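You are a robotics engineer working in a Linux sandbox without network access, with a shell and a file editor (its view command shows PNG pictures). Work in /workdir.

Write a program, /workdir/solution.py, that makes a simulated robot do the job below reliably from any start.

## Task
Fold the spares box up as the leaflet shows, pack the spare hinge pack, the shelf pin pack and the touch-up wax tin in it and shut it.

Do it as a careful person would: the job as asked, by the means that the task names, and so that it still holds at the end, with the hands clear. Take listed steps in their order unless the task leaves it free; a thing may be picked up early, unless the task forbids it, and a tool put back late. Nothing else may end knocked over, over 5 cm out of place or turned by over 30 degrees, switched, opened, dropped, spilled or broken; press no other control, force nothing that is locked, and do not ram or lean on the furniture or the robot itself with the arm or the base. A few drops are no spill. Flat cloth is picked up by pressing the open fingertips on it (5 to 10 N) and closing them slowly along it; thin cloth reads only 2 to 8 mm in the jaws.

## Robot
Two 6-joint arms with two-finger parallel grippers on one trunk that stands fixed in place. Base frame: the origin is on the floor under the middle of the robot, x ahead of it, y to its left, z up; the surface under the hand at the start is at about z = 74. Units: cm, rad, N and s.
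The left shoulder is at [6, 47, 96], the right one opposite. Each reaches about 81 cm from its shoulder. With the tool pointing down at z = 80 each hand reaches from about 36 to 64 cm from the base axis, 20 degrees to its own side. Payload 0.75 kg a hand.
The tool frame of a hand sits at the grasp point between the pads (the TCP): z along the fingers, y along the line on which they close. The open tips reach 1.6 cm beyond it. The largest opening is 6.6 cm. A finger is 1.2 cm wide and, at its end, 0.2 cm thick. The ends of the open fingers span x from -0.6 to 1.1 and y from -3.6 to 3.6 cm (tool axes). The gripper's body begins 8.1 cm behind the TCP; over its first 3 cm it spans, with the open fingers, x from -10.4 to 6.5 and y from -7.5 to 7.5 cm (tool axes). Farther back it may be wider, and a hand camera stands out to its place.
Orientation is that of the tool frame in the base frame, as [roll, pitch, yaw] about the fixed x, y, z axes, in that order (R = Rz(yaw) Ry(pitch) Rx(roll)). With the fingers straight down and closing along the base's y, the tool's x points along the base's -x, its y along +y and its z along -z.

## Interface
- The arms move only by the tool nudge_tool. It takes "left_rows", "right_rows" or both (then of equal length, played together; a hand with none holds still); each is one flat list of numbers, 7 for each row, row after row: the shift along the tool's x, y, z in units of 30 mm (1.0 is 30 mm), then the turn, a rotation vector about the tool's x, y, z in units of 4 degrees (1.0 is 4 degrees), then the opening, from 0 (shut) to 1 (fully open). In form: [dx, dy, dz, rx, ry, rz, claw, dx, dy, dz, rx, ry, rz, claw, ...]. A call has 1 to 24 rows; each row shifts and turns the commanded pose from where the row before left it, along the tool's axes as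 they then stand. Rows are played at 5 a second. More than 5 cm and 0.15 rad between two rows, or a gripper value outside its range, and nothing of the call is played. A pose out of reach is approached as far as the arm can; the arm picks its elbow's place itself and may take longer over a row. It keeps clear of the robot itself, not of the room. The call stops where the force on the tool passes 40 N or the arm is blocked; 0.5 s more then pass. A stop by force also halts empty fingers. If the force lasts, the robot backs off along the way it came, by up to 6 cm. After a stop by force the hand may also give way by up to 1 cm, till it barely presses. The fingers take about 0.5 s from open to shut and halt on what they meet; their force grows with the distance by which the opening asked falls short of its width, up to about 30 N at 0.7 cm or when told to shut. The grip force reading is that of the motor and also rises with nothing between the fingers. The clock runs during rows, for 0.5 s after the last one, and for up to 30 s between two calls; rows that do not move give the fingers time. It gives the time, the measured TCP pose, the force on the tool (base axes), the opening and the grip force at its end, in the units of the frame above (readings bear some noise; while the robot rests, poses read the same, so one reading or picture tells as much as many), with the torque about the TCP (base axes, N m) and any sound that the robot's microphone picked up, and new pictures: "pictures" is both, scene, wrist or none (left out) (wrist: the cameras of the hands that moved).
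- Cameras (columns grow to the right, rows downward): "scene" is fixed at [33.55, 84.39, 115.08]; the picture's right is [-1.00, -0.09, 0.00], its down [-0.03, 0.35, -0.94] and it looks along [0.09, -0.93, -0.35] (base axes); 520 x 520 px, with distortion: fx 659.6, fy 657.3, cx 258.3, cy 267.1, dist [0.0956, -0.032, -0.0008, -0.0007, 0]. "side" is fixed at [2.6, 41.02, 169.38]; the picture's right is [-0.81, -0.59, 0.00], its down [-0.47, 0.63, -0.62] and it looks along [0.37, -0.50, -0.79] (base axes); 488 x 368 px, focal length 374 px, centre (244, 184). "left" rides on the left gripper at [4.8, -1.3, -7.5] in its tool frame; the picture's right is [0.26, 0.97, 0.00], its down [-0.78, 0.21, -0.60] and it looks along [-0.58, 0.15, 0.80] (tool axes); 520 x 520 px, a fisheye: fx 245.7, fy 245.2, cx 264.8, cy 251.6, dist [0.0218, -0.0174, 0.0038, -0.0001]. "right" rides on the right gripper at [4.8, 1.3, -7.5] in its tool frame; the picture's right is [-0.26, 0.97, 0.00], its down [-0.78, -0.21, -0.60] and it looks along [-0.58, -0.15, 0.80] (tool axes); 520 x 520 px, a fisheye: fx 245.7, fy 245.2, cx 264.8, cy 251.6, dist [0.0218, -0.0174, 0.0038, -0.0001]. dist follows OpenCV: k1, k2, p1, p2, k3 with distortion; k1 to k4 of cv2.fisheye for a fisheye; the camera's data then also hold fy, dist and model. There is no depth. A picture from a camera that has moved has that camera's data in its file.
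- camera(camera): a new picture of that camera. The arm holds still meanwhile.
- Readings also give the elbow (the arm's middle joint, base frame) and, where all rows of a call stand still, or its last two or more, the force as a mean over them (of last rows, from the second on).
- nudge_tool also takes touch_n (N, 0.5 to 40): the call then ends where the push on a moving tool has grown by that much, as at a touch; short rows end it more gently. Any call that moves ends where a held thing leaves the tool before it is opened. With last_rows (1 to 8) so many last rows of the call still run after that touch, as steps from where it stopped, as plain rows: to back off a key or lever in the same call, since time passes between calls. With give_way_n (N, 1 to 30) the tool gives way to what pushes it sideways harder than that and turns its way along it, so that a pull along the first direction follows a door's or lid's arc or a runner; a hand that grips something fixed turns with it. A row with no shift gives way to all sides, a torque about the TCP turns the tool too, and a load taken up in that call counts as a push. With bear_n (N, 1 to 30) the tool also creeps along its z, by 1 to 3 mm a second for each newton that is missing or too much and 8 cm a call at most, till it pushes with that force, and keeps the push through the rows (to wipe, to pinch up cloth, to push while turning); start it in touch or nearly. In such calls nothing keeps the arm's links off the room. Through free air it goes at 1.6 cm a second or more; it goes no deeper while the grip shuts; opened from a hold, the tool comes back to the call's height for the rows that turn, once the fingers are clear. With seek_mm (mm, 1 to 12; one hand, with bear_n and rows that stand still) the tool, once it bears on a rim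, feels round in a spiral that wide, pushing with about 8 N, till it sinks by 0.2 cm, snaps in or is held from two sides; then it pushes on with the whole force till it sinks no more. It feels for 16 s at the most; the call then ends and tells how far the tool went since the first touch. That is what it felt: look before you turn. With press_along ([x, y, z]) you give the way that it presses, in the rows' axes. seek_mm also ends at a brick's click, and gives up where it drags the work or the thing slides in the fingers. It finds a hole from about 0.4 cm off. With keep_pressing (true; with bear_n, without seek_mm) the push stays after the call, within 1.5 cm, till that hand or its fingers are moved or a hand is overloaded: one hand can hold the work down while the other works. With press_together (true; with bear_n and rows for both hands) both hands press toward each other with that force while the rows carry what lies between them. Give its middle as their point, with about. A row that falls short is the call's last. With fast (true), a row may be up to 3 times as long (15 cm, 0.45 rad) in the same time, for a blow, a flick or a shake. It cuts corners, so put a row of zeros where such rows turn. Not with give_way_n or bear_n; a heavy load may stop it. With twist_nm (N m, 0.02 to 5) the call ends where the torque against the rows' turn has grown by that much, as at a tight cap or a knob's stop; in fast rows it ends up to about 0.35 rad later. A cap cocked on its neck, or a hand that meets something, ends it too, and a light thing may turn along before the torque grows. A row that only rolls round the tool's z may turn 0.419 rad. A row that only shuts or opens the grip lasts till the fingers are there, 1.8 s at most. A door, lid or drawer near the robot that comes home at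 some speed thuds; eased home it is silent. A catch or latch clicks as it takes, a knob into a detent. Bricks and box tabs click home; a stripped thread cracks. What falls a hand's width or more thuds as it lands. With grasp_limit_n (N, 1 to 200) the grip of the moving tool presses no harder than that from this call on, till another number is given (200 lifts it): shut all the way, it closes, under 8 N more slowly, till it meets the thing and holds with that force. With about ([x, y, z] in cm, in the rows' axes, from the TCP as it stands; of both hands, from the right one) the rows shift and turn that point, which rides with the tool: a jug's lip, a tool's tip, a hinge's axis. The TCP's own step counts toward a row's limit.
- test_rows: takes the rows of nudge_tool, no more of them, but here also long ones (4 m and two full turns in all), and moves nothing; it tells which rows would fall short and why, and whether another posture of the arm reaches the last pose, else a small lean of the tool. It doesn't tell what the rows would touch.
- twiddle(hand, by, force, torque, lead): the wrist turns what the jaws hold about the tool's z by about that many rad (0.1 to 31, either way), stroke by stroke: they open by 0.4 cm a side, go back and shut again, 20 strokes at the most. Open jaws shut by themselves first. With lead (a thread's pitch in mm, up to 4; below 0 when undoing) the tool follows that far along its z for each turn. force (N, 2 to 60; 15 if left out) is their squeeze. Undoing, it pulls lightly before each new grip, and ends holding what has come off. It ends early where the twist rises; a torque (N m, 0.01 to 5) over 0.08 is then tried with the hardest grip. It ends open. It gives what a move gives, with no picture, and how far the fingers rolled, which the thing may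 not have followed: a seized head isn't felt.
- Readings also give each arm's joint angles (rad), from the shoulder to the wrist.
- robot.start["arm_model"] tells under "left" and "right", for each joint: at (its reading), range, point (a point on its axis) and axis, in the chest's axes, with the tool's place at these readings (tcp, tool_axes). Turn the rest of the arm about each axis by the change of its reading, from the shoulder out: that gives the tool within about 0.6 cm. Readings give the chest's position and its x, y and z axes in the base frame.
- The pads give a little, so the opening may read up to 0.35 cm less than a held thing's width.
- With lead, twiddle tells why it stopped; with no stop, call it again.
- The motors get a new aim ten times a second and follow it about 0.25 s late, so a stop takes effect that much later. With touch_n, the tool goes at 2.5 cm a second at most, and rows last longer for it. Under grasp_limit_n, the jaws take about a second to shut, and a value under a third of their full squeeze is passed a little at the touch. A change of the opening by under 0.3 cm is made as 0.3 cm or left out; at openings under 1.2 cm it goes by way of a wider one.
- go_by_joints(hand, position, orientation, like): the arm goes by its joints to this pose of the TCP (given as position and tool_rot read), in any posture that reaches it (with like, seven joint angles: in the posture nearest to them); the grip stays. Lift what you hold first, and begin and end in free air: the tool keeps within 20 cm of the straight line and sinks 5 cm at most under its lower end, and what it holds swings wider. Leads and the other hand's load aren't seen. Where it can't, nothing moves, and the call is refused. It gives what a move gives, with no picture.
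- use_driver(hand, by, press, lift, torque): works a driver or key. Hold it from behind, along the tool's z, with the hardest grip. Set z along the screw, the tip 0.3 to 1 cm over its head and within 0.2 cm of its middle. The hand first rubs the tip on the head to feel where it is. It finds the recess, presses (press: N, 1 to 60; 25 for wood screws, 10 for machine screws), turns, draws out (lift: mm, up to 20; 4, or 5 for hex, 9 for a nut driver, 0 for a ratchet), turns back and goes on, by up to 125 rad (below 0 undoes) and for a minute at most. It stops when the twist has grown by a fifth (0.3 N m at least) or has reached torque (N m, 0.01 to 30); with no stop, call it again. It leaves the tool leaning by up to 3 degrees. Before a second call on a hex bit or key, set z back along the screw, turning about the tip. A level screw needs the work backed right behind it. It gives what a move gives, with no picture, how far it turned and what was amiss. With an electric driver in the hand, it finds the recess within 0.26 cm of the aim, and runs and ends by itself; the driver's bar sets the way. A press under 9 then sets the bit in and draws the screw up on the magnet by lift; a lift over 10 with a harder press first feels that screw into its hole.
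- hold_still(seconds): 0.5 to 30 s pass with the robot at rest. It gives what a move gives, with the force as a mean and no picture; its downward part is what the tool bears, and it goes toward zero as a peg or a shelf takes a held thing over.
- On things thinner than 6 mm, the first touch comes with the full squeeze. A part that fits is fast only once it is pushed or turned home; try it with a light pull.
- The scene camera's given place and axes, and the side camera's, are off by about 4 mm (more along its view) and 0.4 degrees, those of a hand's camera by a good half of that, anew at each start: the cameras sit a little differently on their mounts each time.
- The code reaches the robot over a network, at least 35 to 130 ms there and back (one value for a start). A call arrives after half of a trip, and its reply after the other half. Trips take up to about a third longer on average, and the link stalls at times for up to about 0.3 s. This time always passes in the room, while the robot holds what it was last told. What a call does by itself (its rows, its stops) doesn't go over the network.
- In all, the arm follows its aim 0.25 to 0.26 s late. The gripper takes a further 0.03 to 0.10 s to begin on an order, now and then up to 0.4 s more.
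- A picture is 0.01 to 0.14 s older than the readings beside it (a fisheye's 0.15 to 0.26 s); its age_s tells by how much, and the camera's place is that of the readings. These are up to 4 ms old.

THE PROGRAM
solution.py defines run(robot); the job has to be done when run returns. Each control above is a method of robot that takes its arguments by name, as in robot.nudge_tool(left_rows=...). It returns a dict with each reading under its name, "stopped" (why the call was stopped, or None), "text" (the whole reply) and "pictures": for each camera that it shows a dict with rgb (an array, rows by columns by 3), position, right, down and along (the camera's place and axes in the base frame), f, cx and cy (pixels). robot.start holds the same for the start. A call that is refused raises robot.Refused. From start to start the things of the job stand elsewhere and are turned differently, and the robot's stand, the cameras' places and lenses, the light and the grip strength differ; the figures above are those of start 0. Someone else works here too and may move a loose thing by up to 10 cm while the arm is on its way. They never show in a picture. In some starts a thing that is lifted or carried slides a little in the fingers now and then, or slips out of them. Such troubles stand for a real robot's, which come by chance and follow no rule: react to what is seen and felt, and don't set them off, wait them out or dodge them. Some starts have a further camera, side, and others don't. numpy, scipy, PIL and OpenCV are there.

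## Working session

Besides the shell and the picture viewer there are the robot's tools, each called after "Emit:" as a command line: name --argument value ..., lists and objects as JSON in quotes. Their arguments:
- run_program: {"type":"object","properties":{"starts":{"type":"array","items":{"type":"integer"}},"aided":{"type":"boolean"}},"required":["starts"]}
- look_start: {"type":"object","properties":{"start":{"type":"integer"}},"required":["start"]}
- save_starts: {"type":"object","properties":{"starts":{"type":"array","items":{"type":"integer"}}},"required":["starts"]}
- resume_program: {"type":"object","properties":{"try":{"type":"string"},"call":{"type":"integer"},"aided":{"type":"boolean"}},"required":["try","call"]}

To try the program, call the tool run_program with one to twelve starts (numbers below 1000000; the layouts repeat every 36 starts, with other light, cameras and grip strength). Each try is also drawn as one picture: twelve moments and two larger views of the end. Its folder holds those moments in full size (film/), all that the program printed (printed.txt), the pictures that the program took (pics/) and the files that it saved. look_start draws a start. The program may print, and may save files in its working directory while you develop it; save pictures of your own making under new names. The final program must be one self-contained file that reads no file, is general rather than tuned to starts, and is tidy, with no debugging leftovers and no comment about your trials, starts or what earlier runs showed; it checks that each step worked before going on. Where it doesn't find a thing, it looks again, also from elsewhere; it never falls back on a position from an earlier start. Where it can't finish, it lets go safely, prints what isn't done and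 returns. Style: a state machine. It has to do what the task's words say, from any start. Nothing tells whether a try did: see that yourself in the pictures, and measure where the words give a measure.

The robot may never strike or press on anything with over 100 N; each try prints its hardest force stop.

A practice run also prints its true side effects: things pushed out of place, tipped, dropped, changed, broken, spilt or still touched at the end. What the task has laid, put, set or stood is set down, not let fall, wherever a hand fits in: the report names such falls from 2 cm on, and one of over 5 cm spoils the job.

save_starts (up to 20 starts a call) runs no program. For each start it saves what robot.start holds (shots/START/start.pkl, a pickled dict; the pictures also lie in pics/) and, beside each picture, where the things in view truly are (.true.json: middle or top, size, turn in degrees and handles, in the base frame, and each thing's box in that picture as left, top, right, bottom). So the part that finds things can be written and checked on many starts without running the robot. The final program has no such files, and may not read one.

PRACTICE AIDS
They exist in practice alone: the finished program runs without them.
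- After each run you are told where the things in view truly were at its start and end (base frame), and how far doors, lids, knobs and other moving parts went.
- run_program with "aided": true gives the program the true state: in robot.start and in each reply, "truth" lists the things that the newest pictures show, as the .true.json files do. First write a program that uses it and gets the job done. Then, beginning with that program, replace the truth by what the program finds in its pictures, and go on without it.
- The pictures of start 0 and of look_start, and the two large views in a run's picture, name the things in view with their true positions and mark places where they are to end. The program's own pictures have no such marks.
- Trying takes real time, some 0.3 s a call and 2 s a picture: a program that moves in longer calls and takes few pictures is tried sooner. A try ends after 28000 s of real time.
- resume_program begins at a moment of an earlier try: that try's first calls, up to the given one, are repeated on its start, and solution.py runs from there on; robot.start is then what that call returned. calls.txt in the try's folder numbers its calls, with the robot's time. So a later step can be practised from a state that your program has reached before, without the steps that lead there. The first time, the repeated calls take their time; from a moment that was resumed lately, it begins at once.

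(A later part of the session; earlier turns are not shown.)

```bash
cd /workdir; ls; wc -l src/*.py
```

```text
dev
go.sh
old
pics
runs
shots
solution.py
src
start0
tools
v
  350 src/a_arm.py
  174 src/b_box.py
  334 src/c_sight.py
  165 src/d_room.py
  305 src/e_moves.py
  428 src/f_bench.py
  345 src/g_job.py
 2101 total
```

```bash
cd /workdir; cat src/a_arm.py src/b_box.py
```

```text
import copy
import re
from collections import namedtuple
from contextlib import contextmanager

import cv2
import numpy as np
from scipy.ndimage import map_coordinates, maximum_filter1d
from scipy.optimize import least_squares
from scipy.spatial import cKDTree
from scipy.spatial.transform import Rotation

X, Y, Z = np.eye(3)


class Fault(Exception):
    """A step has not gone as planned."""


def unit(v):
    return np.asarray(v, float) / np.linalg.norm(v)


def cos(degrees):
    return np.cos(np.radians(degrees))


def sin(degrees):
    return np.sin(np.radians(degrees))


def turn(vector):
    """The rotation matrix of a rotation vector (rad)."""
    return cv2.Rodrigues(np.asarray(vector, float))[0]


def spin(axis, degrees):
    return turn(np.radians(degrees) * np.asarray(axis))


def turn_of(matrix):
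    return Rotation.from_matrix(matrix).as_rotvec()


def span(first, last, step):
    """Even steps of at most `step` after `first`, up to and with `last`."""
    count = max(1, int(np.ceil(abs(last - first) / step)))
    return np.linspace(first, last, count + 1)[1:]


# ---------------------------------------------------------------------------------- arms

TIP = 1.6           # from the TCP to the fingertips
OPEN = 6.6          # widest opening
JOINTS = [0, 1, 3, 4, 5, 6]
SOFTNESS = np.array([.003, .002, .003, .008, .008, .01])    # rad per N m
STICTION = np.array([.002, .014, .008, .003, .003, .005])   # rad by which a joint trails

# p: the point between the fingertips, R: the tool's axes, w: the opening
Pose = namedtuple("Pose", "p R w")


def axes(fingers, camera):
    """Tool axes from the way the fingers point and the side that the camera is on."""
    z = unit(fingers)
    x = unit(camera - z * (z @ camera))
    return np.column_stack([x, np.cross(z, x), z])


def between(start, end, t):
    return Pose(start.p + t * (end.p - start.p), start.R @ turn(t * turn_of(start.R.T @ end.R)),
                start.w + t * (end.w - start.w))


def strides(start, end, step, angle):
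    """How many rows of at most `step` cm and `angle` degrees lie between two poses."""
    twist = np.degrees(np.linalg.norm(turn_of(start.R.T @ end.R)))
    return max(1, int(np.ceil(max(np.linalg.norm(end.p - start.p) / step, twist / angle) - 1e-6)))


def glide(start, poses, step=2.5, angle=6.):
    """Straight legs through the poses."""
    rows = []
    for end in poses:
        count = strides(start, end, step, angle)
        rows += [between(start, end, (k + 1) / count) for k in range(count)]
        start = end
    return rows


def subdivide(tracks, step, angle):
    """Tracks of poses that are played together, less their first pose, in rows no longer than this."""
    legs = list(zip(*(zip(track, track[1:]) for track in tracks)))
    counts = [max(strides(*leg, step, angle) for leg in together) for together in legs]
    return [[between(*together[k], (i + 1) / count) for together, count in zip(legs, counts)
             for i in range(count)] for k in range(len(tracks))]


class Arm:
    """Kinematics of one arm, and the commands that make up for its sag and friction."""

    def __init__(self, name, reading):
        model = reading["arm_model"][name]
        points = np.array(model["point"])[JOINTS] + reading["chest position"]
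        hinges = np.array(model["axis"])[JOINTS]
        up = np.sign(hinges[0, 2])
        self.name = name
        self.signs = np.array([up, 1, 1, up, 1, up])
        self.limits = np.array(model["range"])[JOINTS]
        self.shoulder = points[1]
        tcp = np.array(model["tcp"]) + reading["chest position"]
        self.upper = np.linalg.norm(points[2] - points[1])
        self.fore = np.linalg.norm(points[4] - points[2])
        self.hand = np.linalg.norm(tcp - points[4]) + TIP
        rise = points[2] - points[1]
        self.crank = np.arctan2(rise @ np.cross(hinges[1], Z), rise[2]) - model["at"][1]
        self.offset = np.zeros(6)       # true joint angles less those that are read
        self.stand = np.zeros(3)        # how far the arm truly stands from where it is said to
        self.heading = np.zeros(6)      # the way each joint last moved
        self.load = np.zeros(3)         # the force that the hand is to exert
        self.borne = np.zeros(3)        # the force that it has been exerting
        self.trim = np.zeros(3)         # added to the aim where the hand has been found to lag
        self.read(reading)
        self.command = self.reported
        self.aim = self.pose
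        self.meant = self.angles        # the joint angles last aimed at

    def read(self, reading):
        self.angles = np.array(reading[self.name + "_joint angles"])[JOINTS] * self.signs
        self.width = reading[self.name + "_grip_width"]
        self.squeeze = reading[self.name + "_grip_force"]
        R = Rotation.from_euler("xyz", reading[self.name + "_tool_rot"]).as_matrix()
        self.reported = Pose(reading[self.name + "_position"] + TIP * R[:, 2], R, self.width)

    @property
    def pose(self):
        """Where the hand truly is."""
        return Pose(*self.forward(self.angles + self.offset)[:2], self.width)

    def forward(self, q):
        """Fingertip point, tool axes, and a point and the axis of every joint."""
        frames = [np.eye(3)]
        for axis, angle in zip((Z, Y, Y, Z, Y, Z), q):
            frames.append(frames[-1] @ turn(axis * angle))
        shoulder = self.shoulder + self.stand
        elbow = shoulder + frames[2] @ turn(Y * self.crank)[:, 2] * self.upper
        wrist = elbow + frames[3][:, 2] * self.fore
        points = np.array([shoulder, shoulder, elbow, wrist, wrist, wrist])
        hinges = np.array([f[:, k] for f, k in zip(frames, (2, 1, 1, 2, 1, 2))])
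        return wrist + frames[6][:, 2] * self.hand, frames[6], points, hinges

    def inverse(self, pose):
        """Joint angles for a pose, elbow up, or None where it is out of reach."""
        x, y, z = pose.p - self.hand * pose.R[:, 2] - self.shoulder - self.stand
        reach = np.sqrt(x * x + y * y + z * z)
        if not 20 < reach < self.upper + self.fore - .3:
            return None
        slant = np.arctan2(np.hypot(x, y), z)
        excess = (self.upper ** 2 - self.fore ** 2) / reach
        upper = slant - np.arccos((reach + excess) / (2 * self.upper)) - self.crank
        fore = slant + np.arccos((reach - excess) / (2 * self.fore))
        waist = np.arctan2(y, x)
        R = (turn(Z * waist) @ turn(Y * fore)).T @ pose.R
        q = np.array([waist, upper, fore - upper, np.arctan2(R[1, 2], R[0, 2]),
                      np.arccos(np.clip(R[2, 2], -1, 1)), np.arctan2(R[2, 1], -R[2, 0])])
        read = (q - self.offset) * self.signs
        inside = (read > self.limits[:, 0] + .02) & (read < self.limits[:, 1] - .02)
        return q if inside.all() else None

    def solve(self, pose):
        q = self.inverse(pose)
        if q is None:
            raise Fault(f"the {self.name} hand can't reach {np.round(pose.p, 1)}")
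        return q

    def sag(self, q, force):
        """How far the joints give under the arm's weight and a force that the hand exerts."""
        tip, R, points, hinges = self.forward(q)
        elbow, wrist = points[2], points[3]
        weights = ((1, .8, self.shoulder + .7 * (elbow - self.shoulder)),
                   (2, .32, elbow + (wrist - elbow) / 3),
                   (3, .41, wrist + (elbow - wrist) / 6),
                   (4, .12, wrist + 5 * R[:, 2]),
                   (5, .7, tip - 14.1 * R[:, 2] - R[:, 0]))
        moment = np.cross(tip - points, -force)
        for last, mass, centre in weights:
            moment[:last + 1] += np.cross(centre - points[:last + 1], -9.81 * mass * Z)
        return SOFTNESS * (moment * hinges).sum(1) / 100

    def commands(self, path):
        """For each pose of the path, the command that brings the hand there."""
        angles = [self.solve(pose._replace(p=pose.p + self.trim)) for pose in path]
        result = []
        for k, (pose, q) in enumerate(zip(path, angles)):
            self.heading = np.clip(self.heading + (q - self.meant) / .002, -1, 1)
            self.meant = q
            force = self.borne + (self.load - self.borne) * min(1, (k + 1) / 3)
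            asked = q - self.offset - self.sag(q, force) + STICTION * self.heading
            tip, R = self.forward(asked)[:2]
            result.append(Pose(tip - self.stand, R, pose.w))
        self.borne = self.load
        return result

    def rows(self, commands):
        """The commands as the flat list that nudge_tool takes."""
        numbers, last = [], self.command
        for pose in commands:
            shift = (pose.p - TIP * pose.R[:, 2]) - (last.p - TIP * last.R[:, 2])
            numbers += [*(last.R.T @ shift / 3), *(np.degrees(turn_of(last.R.T @ pose.R)) / 4),
                        np.clip(pose.w / OPEN, 0, 1)]
            last = pose
        return [float(n) for n in numbers]

    def sweep(self, start, end):
        """A straight path on which the joints turn evenly."""
        first, last = self.inverse(start), self.solve(end)
        if first is None:
            first = self.angles + self.offset
        count = max(np.abs(last - first).max() / .08, np.linalg.norm(end.p - start.p) / 2.6, 1)
        path = []
        for t in span(0, 1, 1 / count):
            tip, R = self.forward(first + t * (last - first))[:2]
            pose = Pose(start.p + t * (end.p - start.p), R, start.w + t * (end.w - start.w))
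            path.append(pose._replace(p=tip) if self.inverse(pose) is None else pose)
        return path


class Hand(Arm):
    """An arm on the rig, with the simple motions that the steps are made of."""

    def __init__(self, rig, name):
        super().__init__(name, rig.robot.start)
        self.rig = rig

    def anchor(self):
        """Sends the hand to where it is, after which its commanded pose is known exactly."""
        pose, reading = self.reported, self.rig.reading
        self.rig.take(self.rig.robot.go_by_joints(
            hand=self.name, position=reading[self.name + "_position"],
            orientation=reading[self.name + "_tool_rot"], like=reading[self.name + "_joint angles"]))
        self.command, self.aim = pose, self.pose._replace(w=self.aim.w)

    def play(self, path, **options):
        self.rig.play({self: path}, **options)

    def go(self, *poses, step=2.5, angle=6., **options):
        self.play(glide(self.aim, poses, step, angle), **options)

    def shift(self, by, **options):
        self.go(self.aim._replace(p=self.aim.p + by), **options)

    def grip(self, width, **options):
        self.play([self.aim._replace(w=width)], **options)

    def bear(self, force):
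        """Makes the hand exert this force where it is."""
        self.load = force
        self.play([self.aim] * 3, rest=0)

    def relax(self):
        self.load = self.trim = np.zeros(3)

    def settle(self, ways, within=.12):
        """Trims the aim till the hand is where it is meant to be, along the given ways."""
        ways = np.atleast_2d(ways)
        for _ in range(3):
            lag = ways @ (self.aim.p - self.pose.p)
            if np.linalg.norm(lag) < within:
                return
            self.trim = self.trim + np.clip(lag, -.8, .8) @ ways
            self.play([self.aim])

    def wait(self, seconds):
        if seconds:
            self.rig.take(self.rig.robot.hold_still(seconds=seconds))


class Ghost(Hand):
    """Stands in for a hand to find out through which poses a move would take it."""

    def __init__(self):
        self.poses, self.aim, self.width, self.squeeze = [], None, 5., 10.

    @property
    def pose(self):
        return self.aim

    def play(self, path, **options):
        self.poses += path
        self.aim = path[-1]

    def go(self, *poses, **options):
        self.play(list(poses))

    def settle(self, ways, within=0):
        pass

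    def wait(self, seconds):
        pass


class Rig:
    """Plays paths on the robot and keeps the arms' readings."""

    def __init__(self, robot):
        self.robot, self.reading = robot, robot.start
        self.hands = [Hand(self, name) for name in ("left", "right")]
        self.clicks = 0

    def take(self, reply):
        self.reading = reply
        for hand in self.hands:
            hand.read(reply)
        self.clicks += "".join(re.findall("heard:.*", reply["text"])).count("click")

    def play(self, paths, rest=1, carrying=False, **options):
        """Plays a path for each of one or both arms, then `rest` rows at their ends.

        Card that slides out of the jaws ends a call; unless `carrying`, the paths then go on.
        """
        arms, length = list(paths), max(map(len, paths.values())) + rest
        aims = subdivide([[arm.aim] + path + path[-1:] * (length - len(path))
                          for arm, path in paths.items()], 3, 6.7)
        for arm, path in zip(arms, aims):
            for pose in path:
                arm.solve(pose)
        tracks = subdivide([[arm.command] + arm.commands(path) for arm, path in zip(arms, aims)]
                           + [[arm.aim] + path for arm, path in zip(arms, aims)], 4.6, 8.3)
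        commands, aims = dict(zip(arms, tracks)), dict(zip(arms, tracks[len(arms):]))
        first = 0
        while first < len(tracks[0]):
            end = min(first + 24, len(tracks[0]))
            rows = {arm.name + "_rows": arm.rows(commands[arm][first:end]) for arm in arms}
            reply = self.robot.nudge_tool(**rows, **options)
            for arm in arms:
                arm.command, arm.aim = commands[arm][end - 1], aims[arm][end - 1]
            self.take(reply)
            trouble = reply["stopped"] or "out of reach" in reply["text"] and "a hand fell short"
            if trouble:
                slid = re.search(r"row (\d+).*left the tool", trouble)
                for arm in paths:
                    arm.command = arm.reported._replace(w=arm.aim.w)
                if slid and not carrying:
                    end = first + int(slid[1]) - 1
                else:
                    for arm in paths:
                        arm.aim = arm.pose._replace(w=arm.aim.w)
                        arm.load = arm.borne = arm.trim = np.zeros(3)
                    raise Fault(trouble)
            first = end


# ---------------------------------------------------------------------------------- the box

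TABLE = 74.         # height of the table
CARD = .28          # thickness of the card


def mirrored(half):
    return half + [(-u, v) for u, v in reversed(half)]


def blank():
    """Each panel of the flat blank: its parent, a point on its crease, its way out, its outline.

    u runs across the blank, away from the robot, and v along it, towards the lid.
    """
    panels = {
        "base": (None, (0, 0), (0, 0), mirrored([(9.65, -8.65), (9.65, 8.65)])),
        "front wall": ("base", (0, -8.65), (0, -1), mirrored([(9.8, -8.65), (9.8, -13.98)])),
        "wall top": ("front wall", (0, -13.98), (0, -1), mirrored([(9.34, -13.98), (9.34, -14.65)])),
        "inner wall": ("wall top", (0, -14.65), (0, -1), mirrored(
            [(9.34, -14.65), (9.34, -19.6), (7.1, -19.6), (6.9, -19.9), (3.75, -19.9), (3.55, -19.6)])),
        "back wall": ("base", (0, 8.65), (0, 1), mirrored([(9.65, 8.65), (9.65, 13.95)])),
        "lid": ("back wall", (0, 13.95), (0, 1), mirrored([(9.2, 13.95), (9.2, 30.27)])),
        "flap": ("lid", (0, 30.27), (0, 1), mirrored([(8.83, 30.27), (7.66, 34.7)])),
    }
    side = np.array([(9.65, -8.32), (14.98, -8.32), (14.98, 8.32), (9.65, 8.32)])
    ear = np.array([(9.95, 8.32), (14.8, 8.32), (14.8, 12.3), (13.85, 14.3), (9.95, 14.3)])
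    wing = np.array([(9.2, 14.6), (10, 14.75), (11, 15.4), (12, 16.5), (13, 18.2), (13.7, 19.7),
                     (13.7, 27.75), (9.2, 29.7)])
    for way, u in (("near", -1), ("far", 1)):
        panels[way + " side"] = "base", (9.65 * u, 0), (u, 0), side * (u, 1)
        panels[way + " wing"] = "lid", (9.2 * u, 23.5), (u, 0), wing * (u, 1)
        for end, v in (("front", -1), ("back", 1)):
            panels[f"{way} {end} ear"] = way + " side", (9.65 * u, 8.32 * v), (0, v), ear * (u, v)
    return {name: Panel(parent, np.array([*crease, CARD / 2]), np.array([*out, 0.]),
                        np.array(outline, float))
            for name, (parent, crease, out, outline) in panels.items()}


Panel = namedtuple("Panel", "parent crease out outline")
PANELS = blank()
NAMES = list(PANELS)
CREASES = NAMES[1:]


def lineage(name):
    return [name] + lineage(PANELS[name].parent) if name else []


# MOVES[i, k]: whether panel k goes along when panel i is folded
MOVES = np.array([[folded in lineage(name) for name in NAMES] for folded in NAMES])


class Shape:
    """Which panel lies where on the flat blank, and points along the panels' edges."""

    def __init__(self):
        self.labels = np.full((1201, 801), -1, np.int16)
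        for k, panel in enumerate(PANELS.values()):
            corners = np.rint((panel.outline + (20, 22)) * 20).astype(np.int32)
            cv2.fillPoly(self.labels, [corners], k)
        rim = []
        for k, panel in enumerate(PANELS.values()):
            for a, b in zip(panel.outline, np.roll(panel.outline, -1, 0)):
                count = int(np.linalg.norm(b - a) / .55)
                out = unit([b[1] - a[1], a[0] - b[0]])
                out *= np.sign(out @ (a - panel.outline.mean(0)))
                rim += [(k, *(a + (b - a) * (i + .5) / count), *out) for i in range(count)]
        rim = np.array(rim)
        self.panel = rim[:, 0].astype(int)
        self.points = np.column_stack([rim[:, 1:3], np.full(len(rim), CARD / 2)])
        self.outs = np.column_stack([rim[:, 3:], np.zeros(len(rim))])
        self.cut = self.label(self.points + .15 * self.outs) < 0
        grid = np.array([(u, v, CARD) for u in np.arange(-14, 15, 2) for v in np.arange(-19, 35, 2)])
        self.faces = grid[self.label(grid) >= 0]

    def label(self, points):
        column = np.clip(np.rint((points[..., 0] + 20) * 20), 0, 800).astype(int)
        row = np.clip(np.rint((points[..., 1] + 22) * 20), 0, 1200).astype(int)
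        return self.labels[row, column]


SHAPE = Shape()


class Box:
    """The box at one moment: its place and the angles of its creases (degrees).

    `flip` is 1 with the lid to the robot's left and -1 with it to the right; as the blank is
    symmetric, its axes are then mirrored and every step works unchanged with the other hand.
    """

    def __init__(self, place, angles, flip):
        self.place, self.flip = np.array(place, float), flip
        self.angles = dict(zip(CREASES, map(float, angles)))
        self.origin = np.array([place[0], place[1], TABLE])
        self.R = spin(Z, place[2]) * [1, flip, 1]
        frames = {}
        for name, panel in PANELS.items():
            R, p = frames.get(panel.parent, (np.eye(3), np.zeros(3)))
            fold = spin(np.cross(panel.out, Z), self.angles.get(name, 0))
            frames[name] = R @ fold, p + R @ (panel.crease - fold @ panel.crease)
        self.turns = np.array([self.R @ R for R, _ in frames.values()])
        self.shifts = np.array([self.origin + self.R @ p for _, p in frames.values()])

    def __getitem__(self, name):
        return self.angles[name]

    def moved(self, place):
        return Box(place, self.angles.values(), self.flip)

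    def bent(self, angles):
        return Box(self.place, {**self.angles, **angles}.values(), self.flip)

    def at(self, u, v, z=0.):
        return self.origin + self.R @ [u, v, z]

    def way(self, u, v, z=0.):
        return self.R @ [u, v, z]

    def local(self, points):
        return (points - self.origin) @ self.R

    def hand(self, u, v, z, camera, lean=0., w=0.):
        """A hand with its fingers down, leaning away from its camera's side by `lean`."""
        side = self.way(*camera)
        return Pose(self.at(u, v, z), axes(side * sin(lean) - Z * cos(lean), side), w)

    def folded(self, points):
        """Where points of the flat blank now are."""
        panel = SHAPE.label(points)
        return np.einsum("nij,nj->ni", self.turns[panel], points) + self.shifts[panel]

    def cloud(self):
        """Points all over the card."""
        return np.vstack([self.rim()[0][::2], self.folded(SHAPE.faces)])

    def rim(self):
        """Where the edge points now are, their ways out of their panels, and the panels' normals."""
        turns = self.turns[SHAPE.panel]
        return (np.einsum("nij,nj->ni", turns, SHAPE.points) + self.shifts[SHAPE.panel],
                np.einsum("nij,nj->ni", turns, SHAPE.outs), turns[:, :, 2])

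    def hits(self, eye, points):
        """For each panel and point, how far before the point the eye's ray meets that panel."""
        start = np.einsum("kji,kj->ki", self.turns, eye - self.shifts)
        rays = (points - eye) @ self.turns
        t = (CARD / 2 - start[:, 2:]) / (rays[..., 2] + 1e-9)
        met = SHAPE.label(start[:, None] + t[..., None] * rays) == np.arange(len(NAMES))[:, None]
        return np.where(met & (t > 0), (1 - t) * np.linalg.norm(points - eye, axis=1), -np.inf)


class Section:
    """A crease seen end on: x runs out of the box and z up, from the table under the crease."""

    def __init__(self, box, name, camera, along=0.):
        panel = PANELS[name]
        self.out, self.camera = box.way(*panel.out), box.way(*camera)
        self.origin = box.at(*panel.crease[:2]) + along * self.camera
        line = panel.crease + along * np.array([*camera, 0]) + np.outer(span(0, 17, .05), panel.out)
        self.length = .05 * (SHAPE.label(line) == NAMES.index(name)).sum()

    def way(self, angle):
        return self.out * cos(angle) + Z * sin(angle)

    def at(self, x, z):
        return self.origin + self.out * x + Z * z

    def hand(self, p, roll, w=0., finger=0):
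        """A hand rolled inwards about the crease, with the middle (0), the inner (-1) or the
        outer (1) fingertip at p."""
        return Pose(p - finger * self.way(roll) * w / 2, axes(-self.way(roll + 90), self.camera), w)
```

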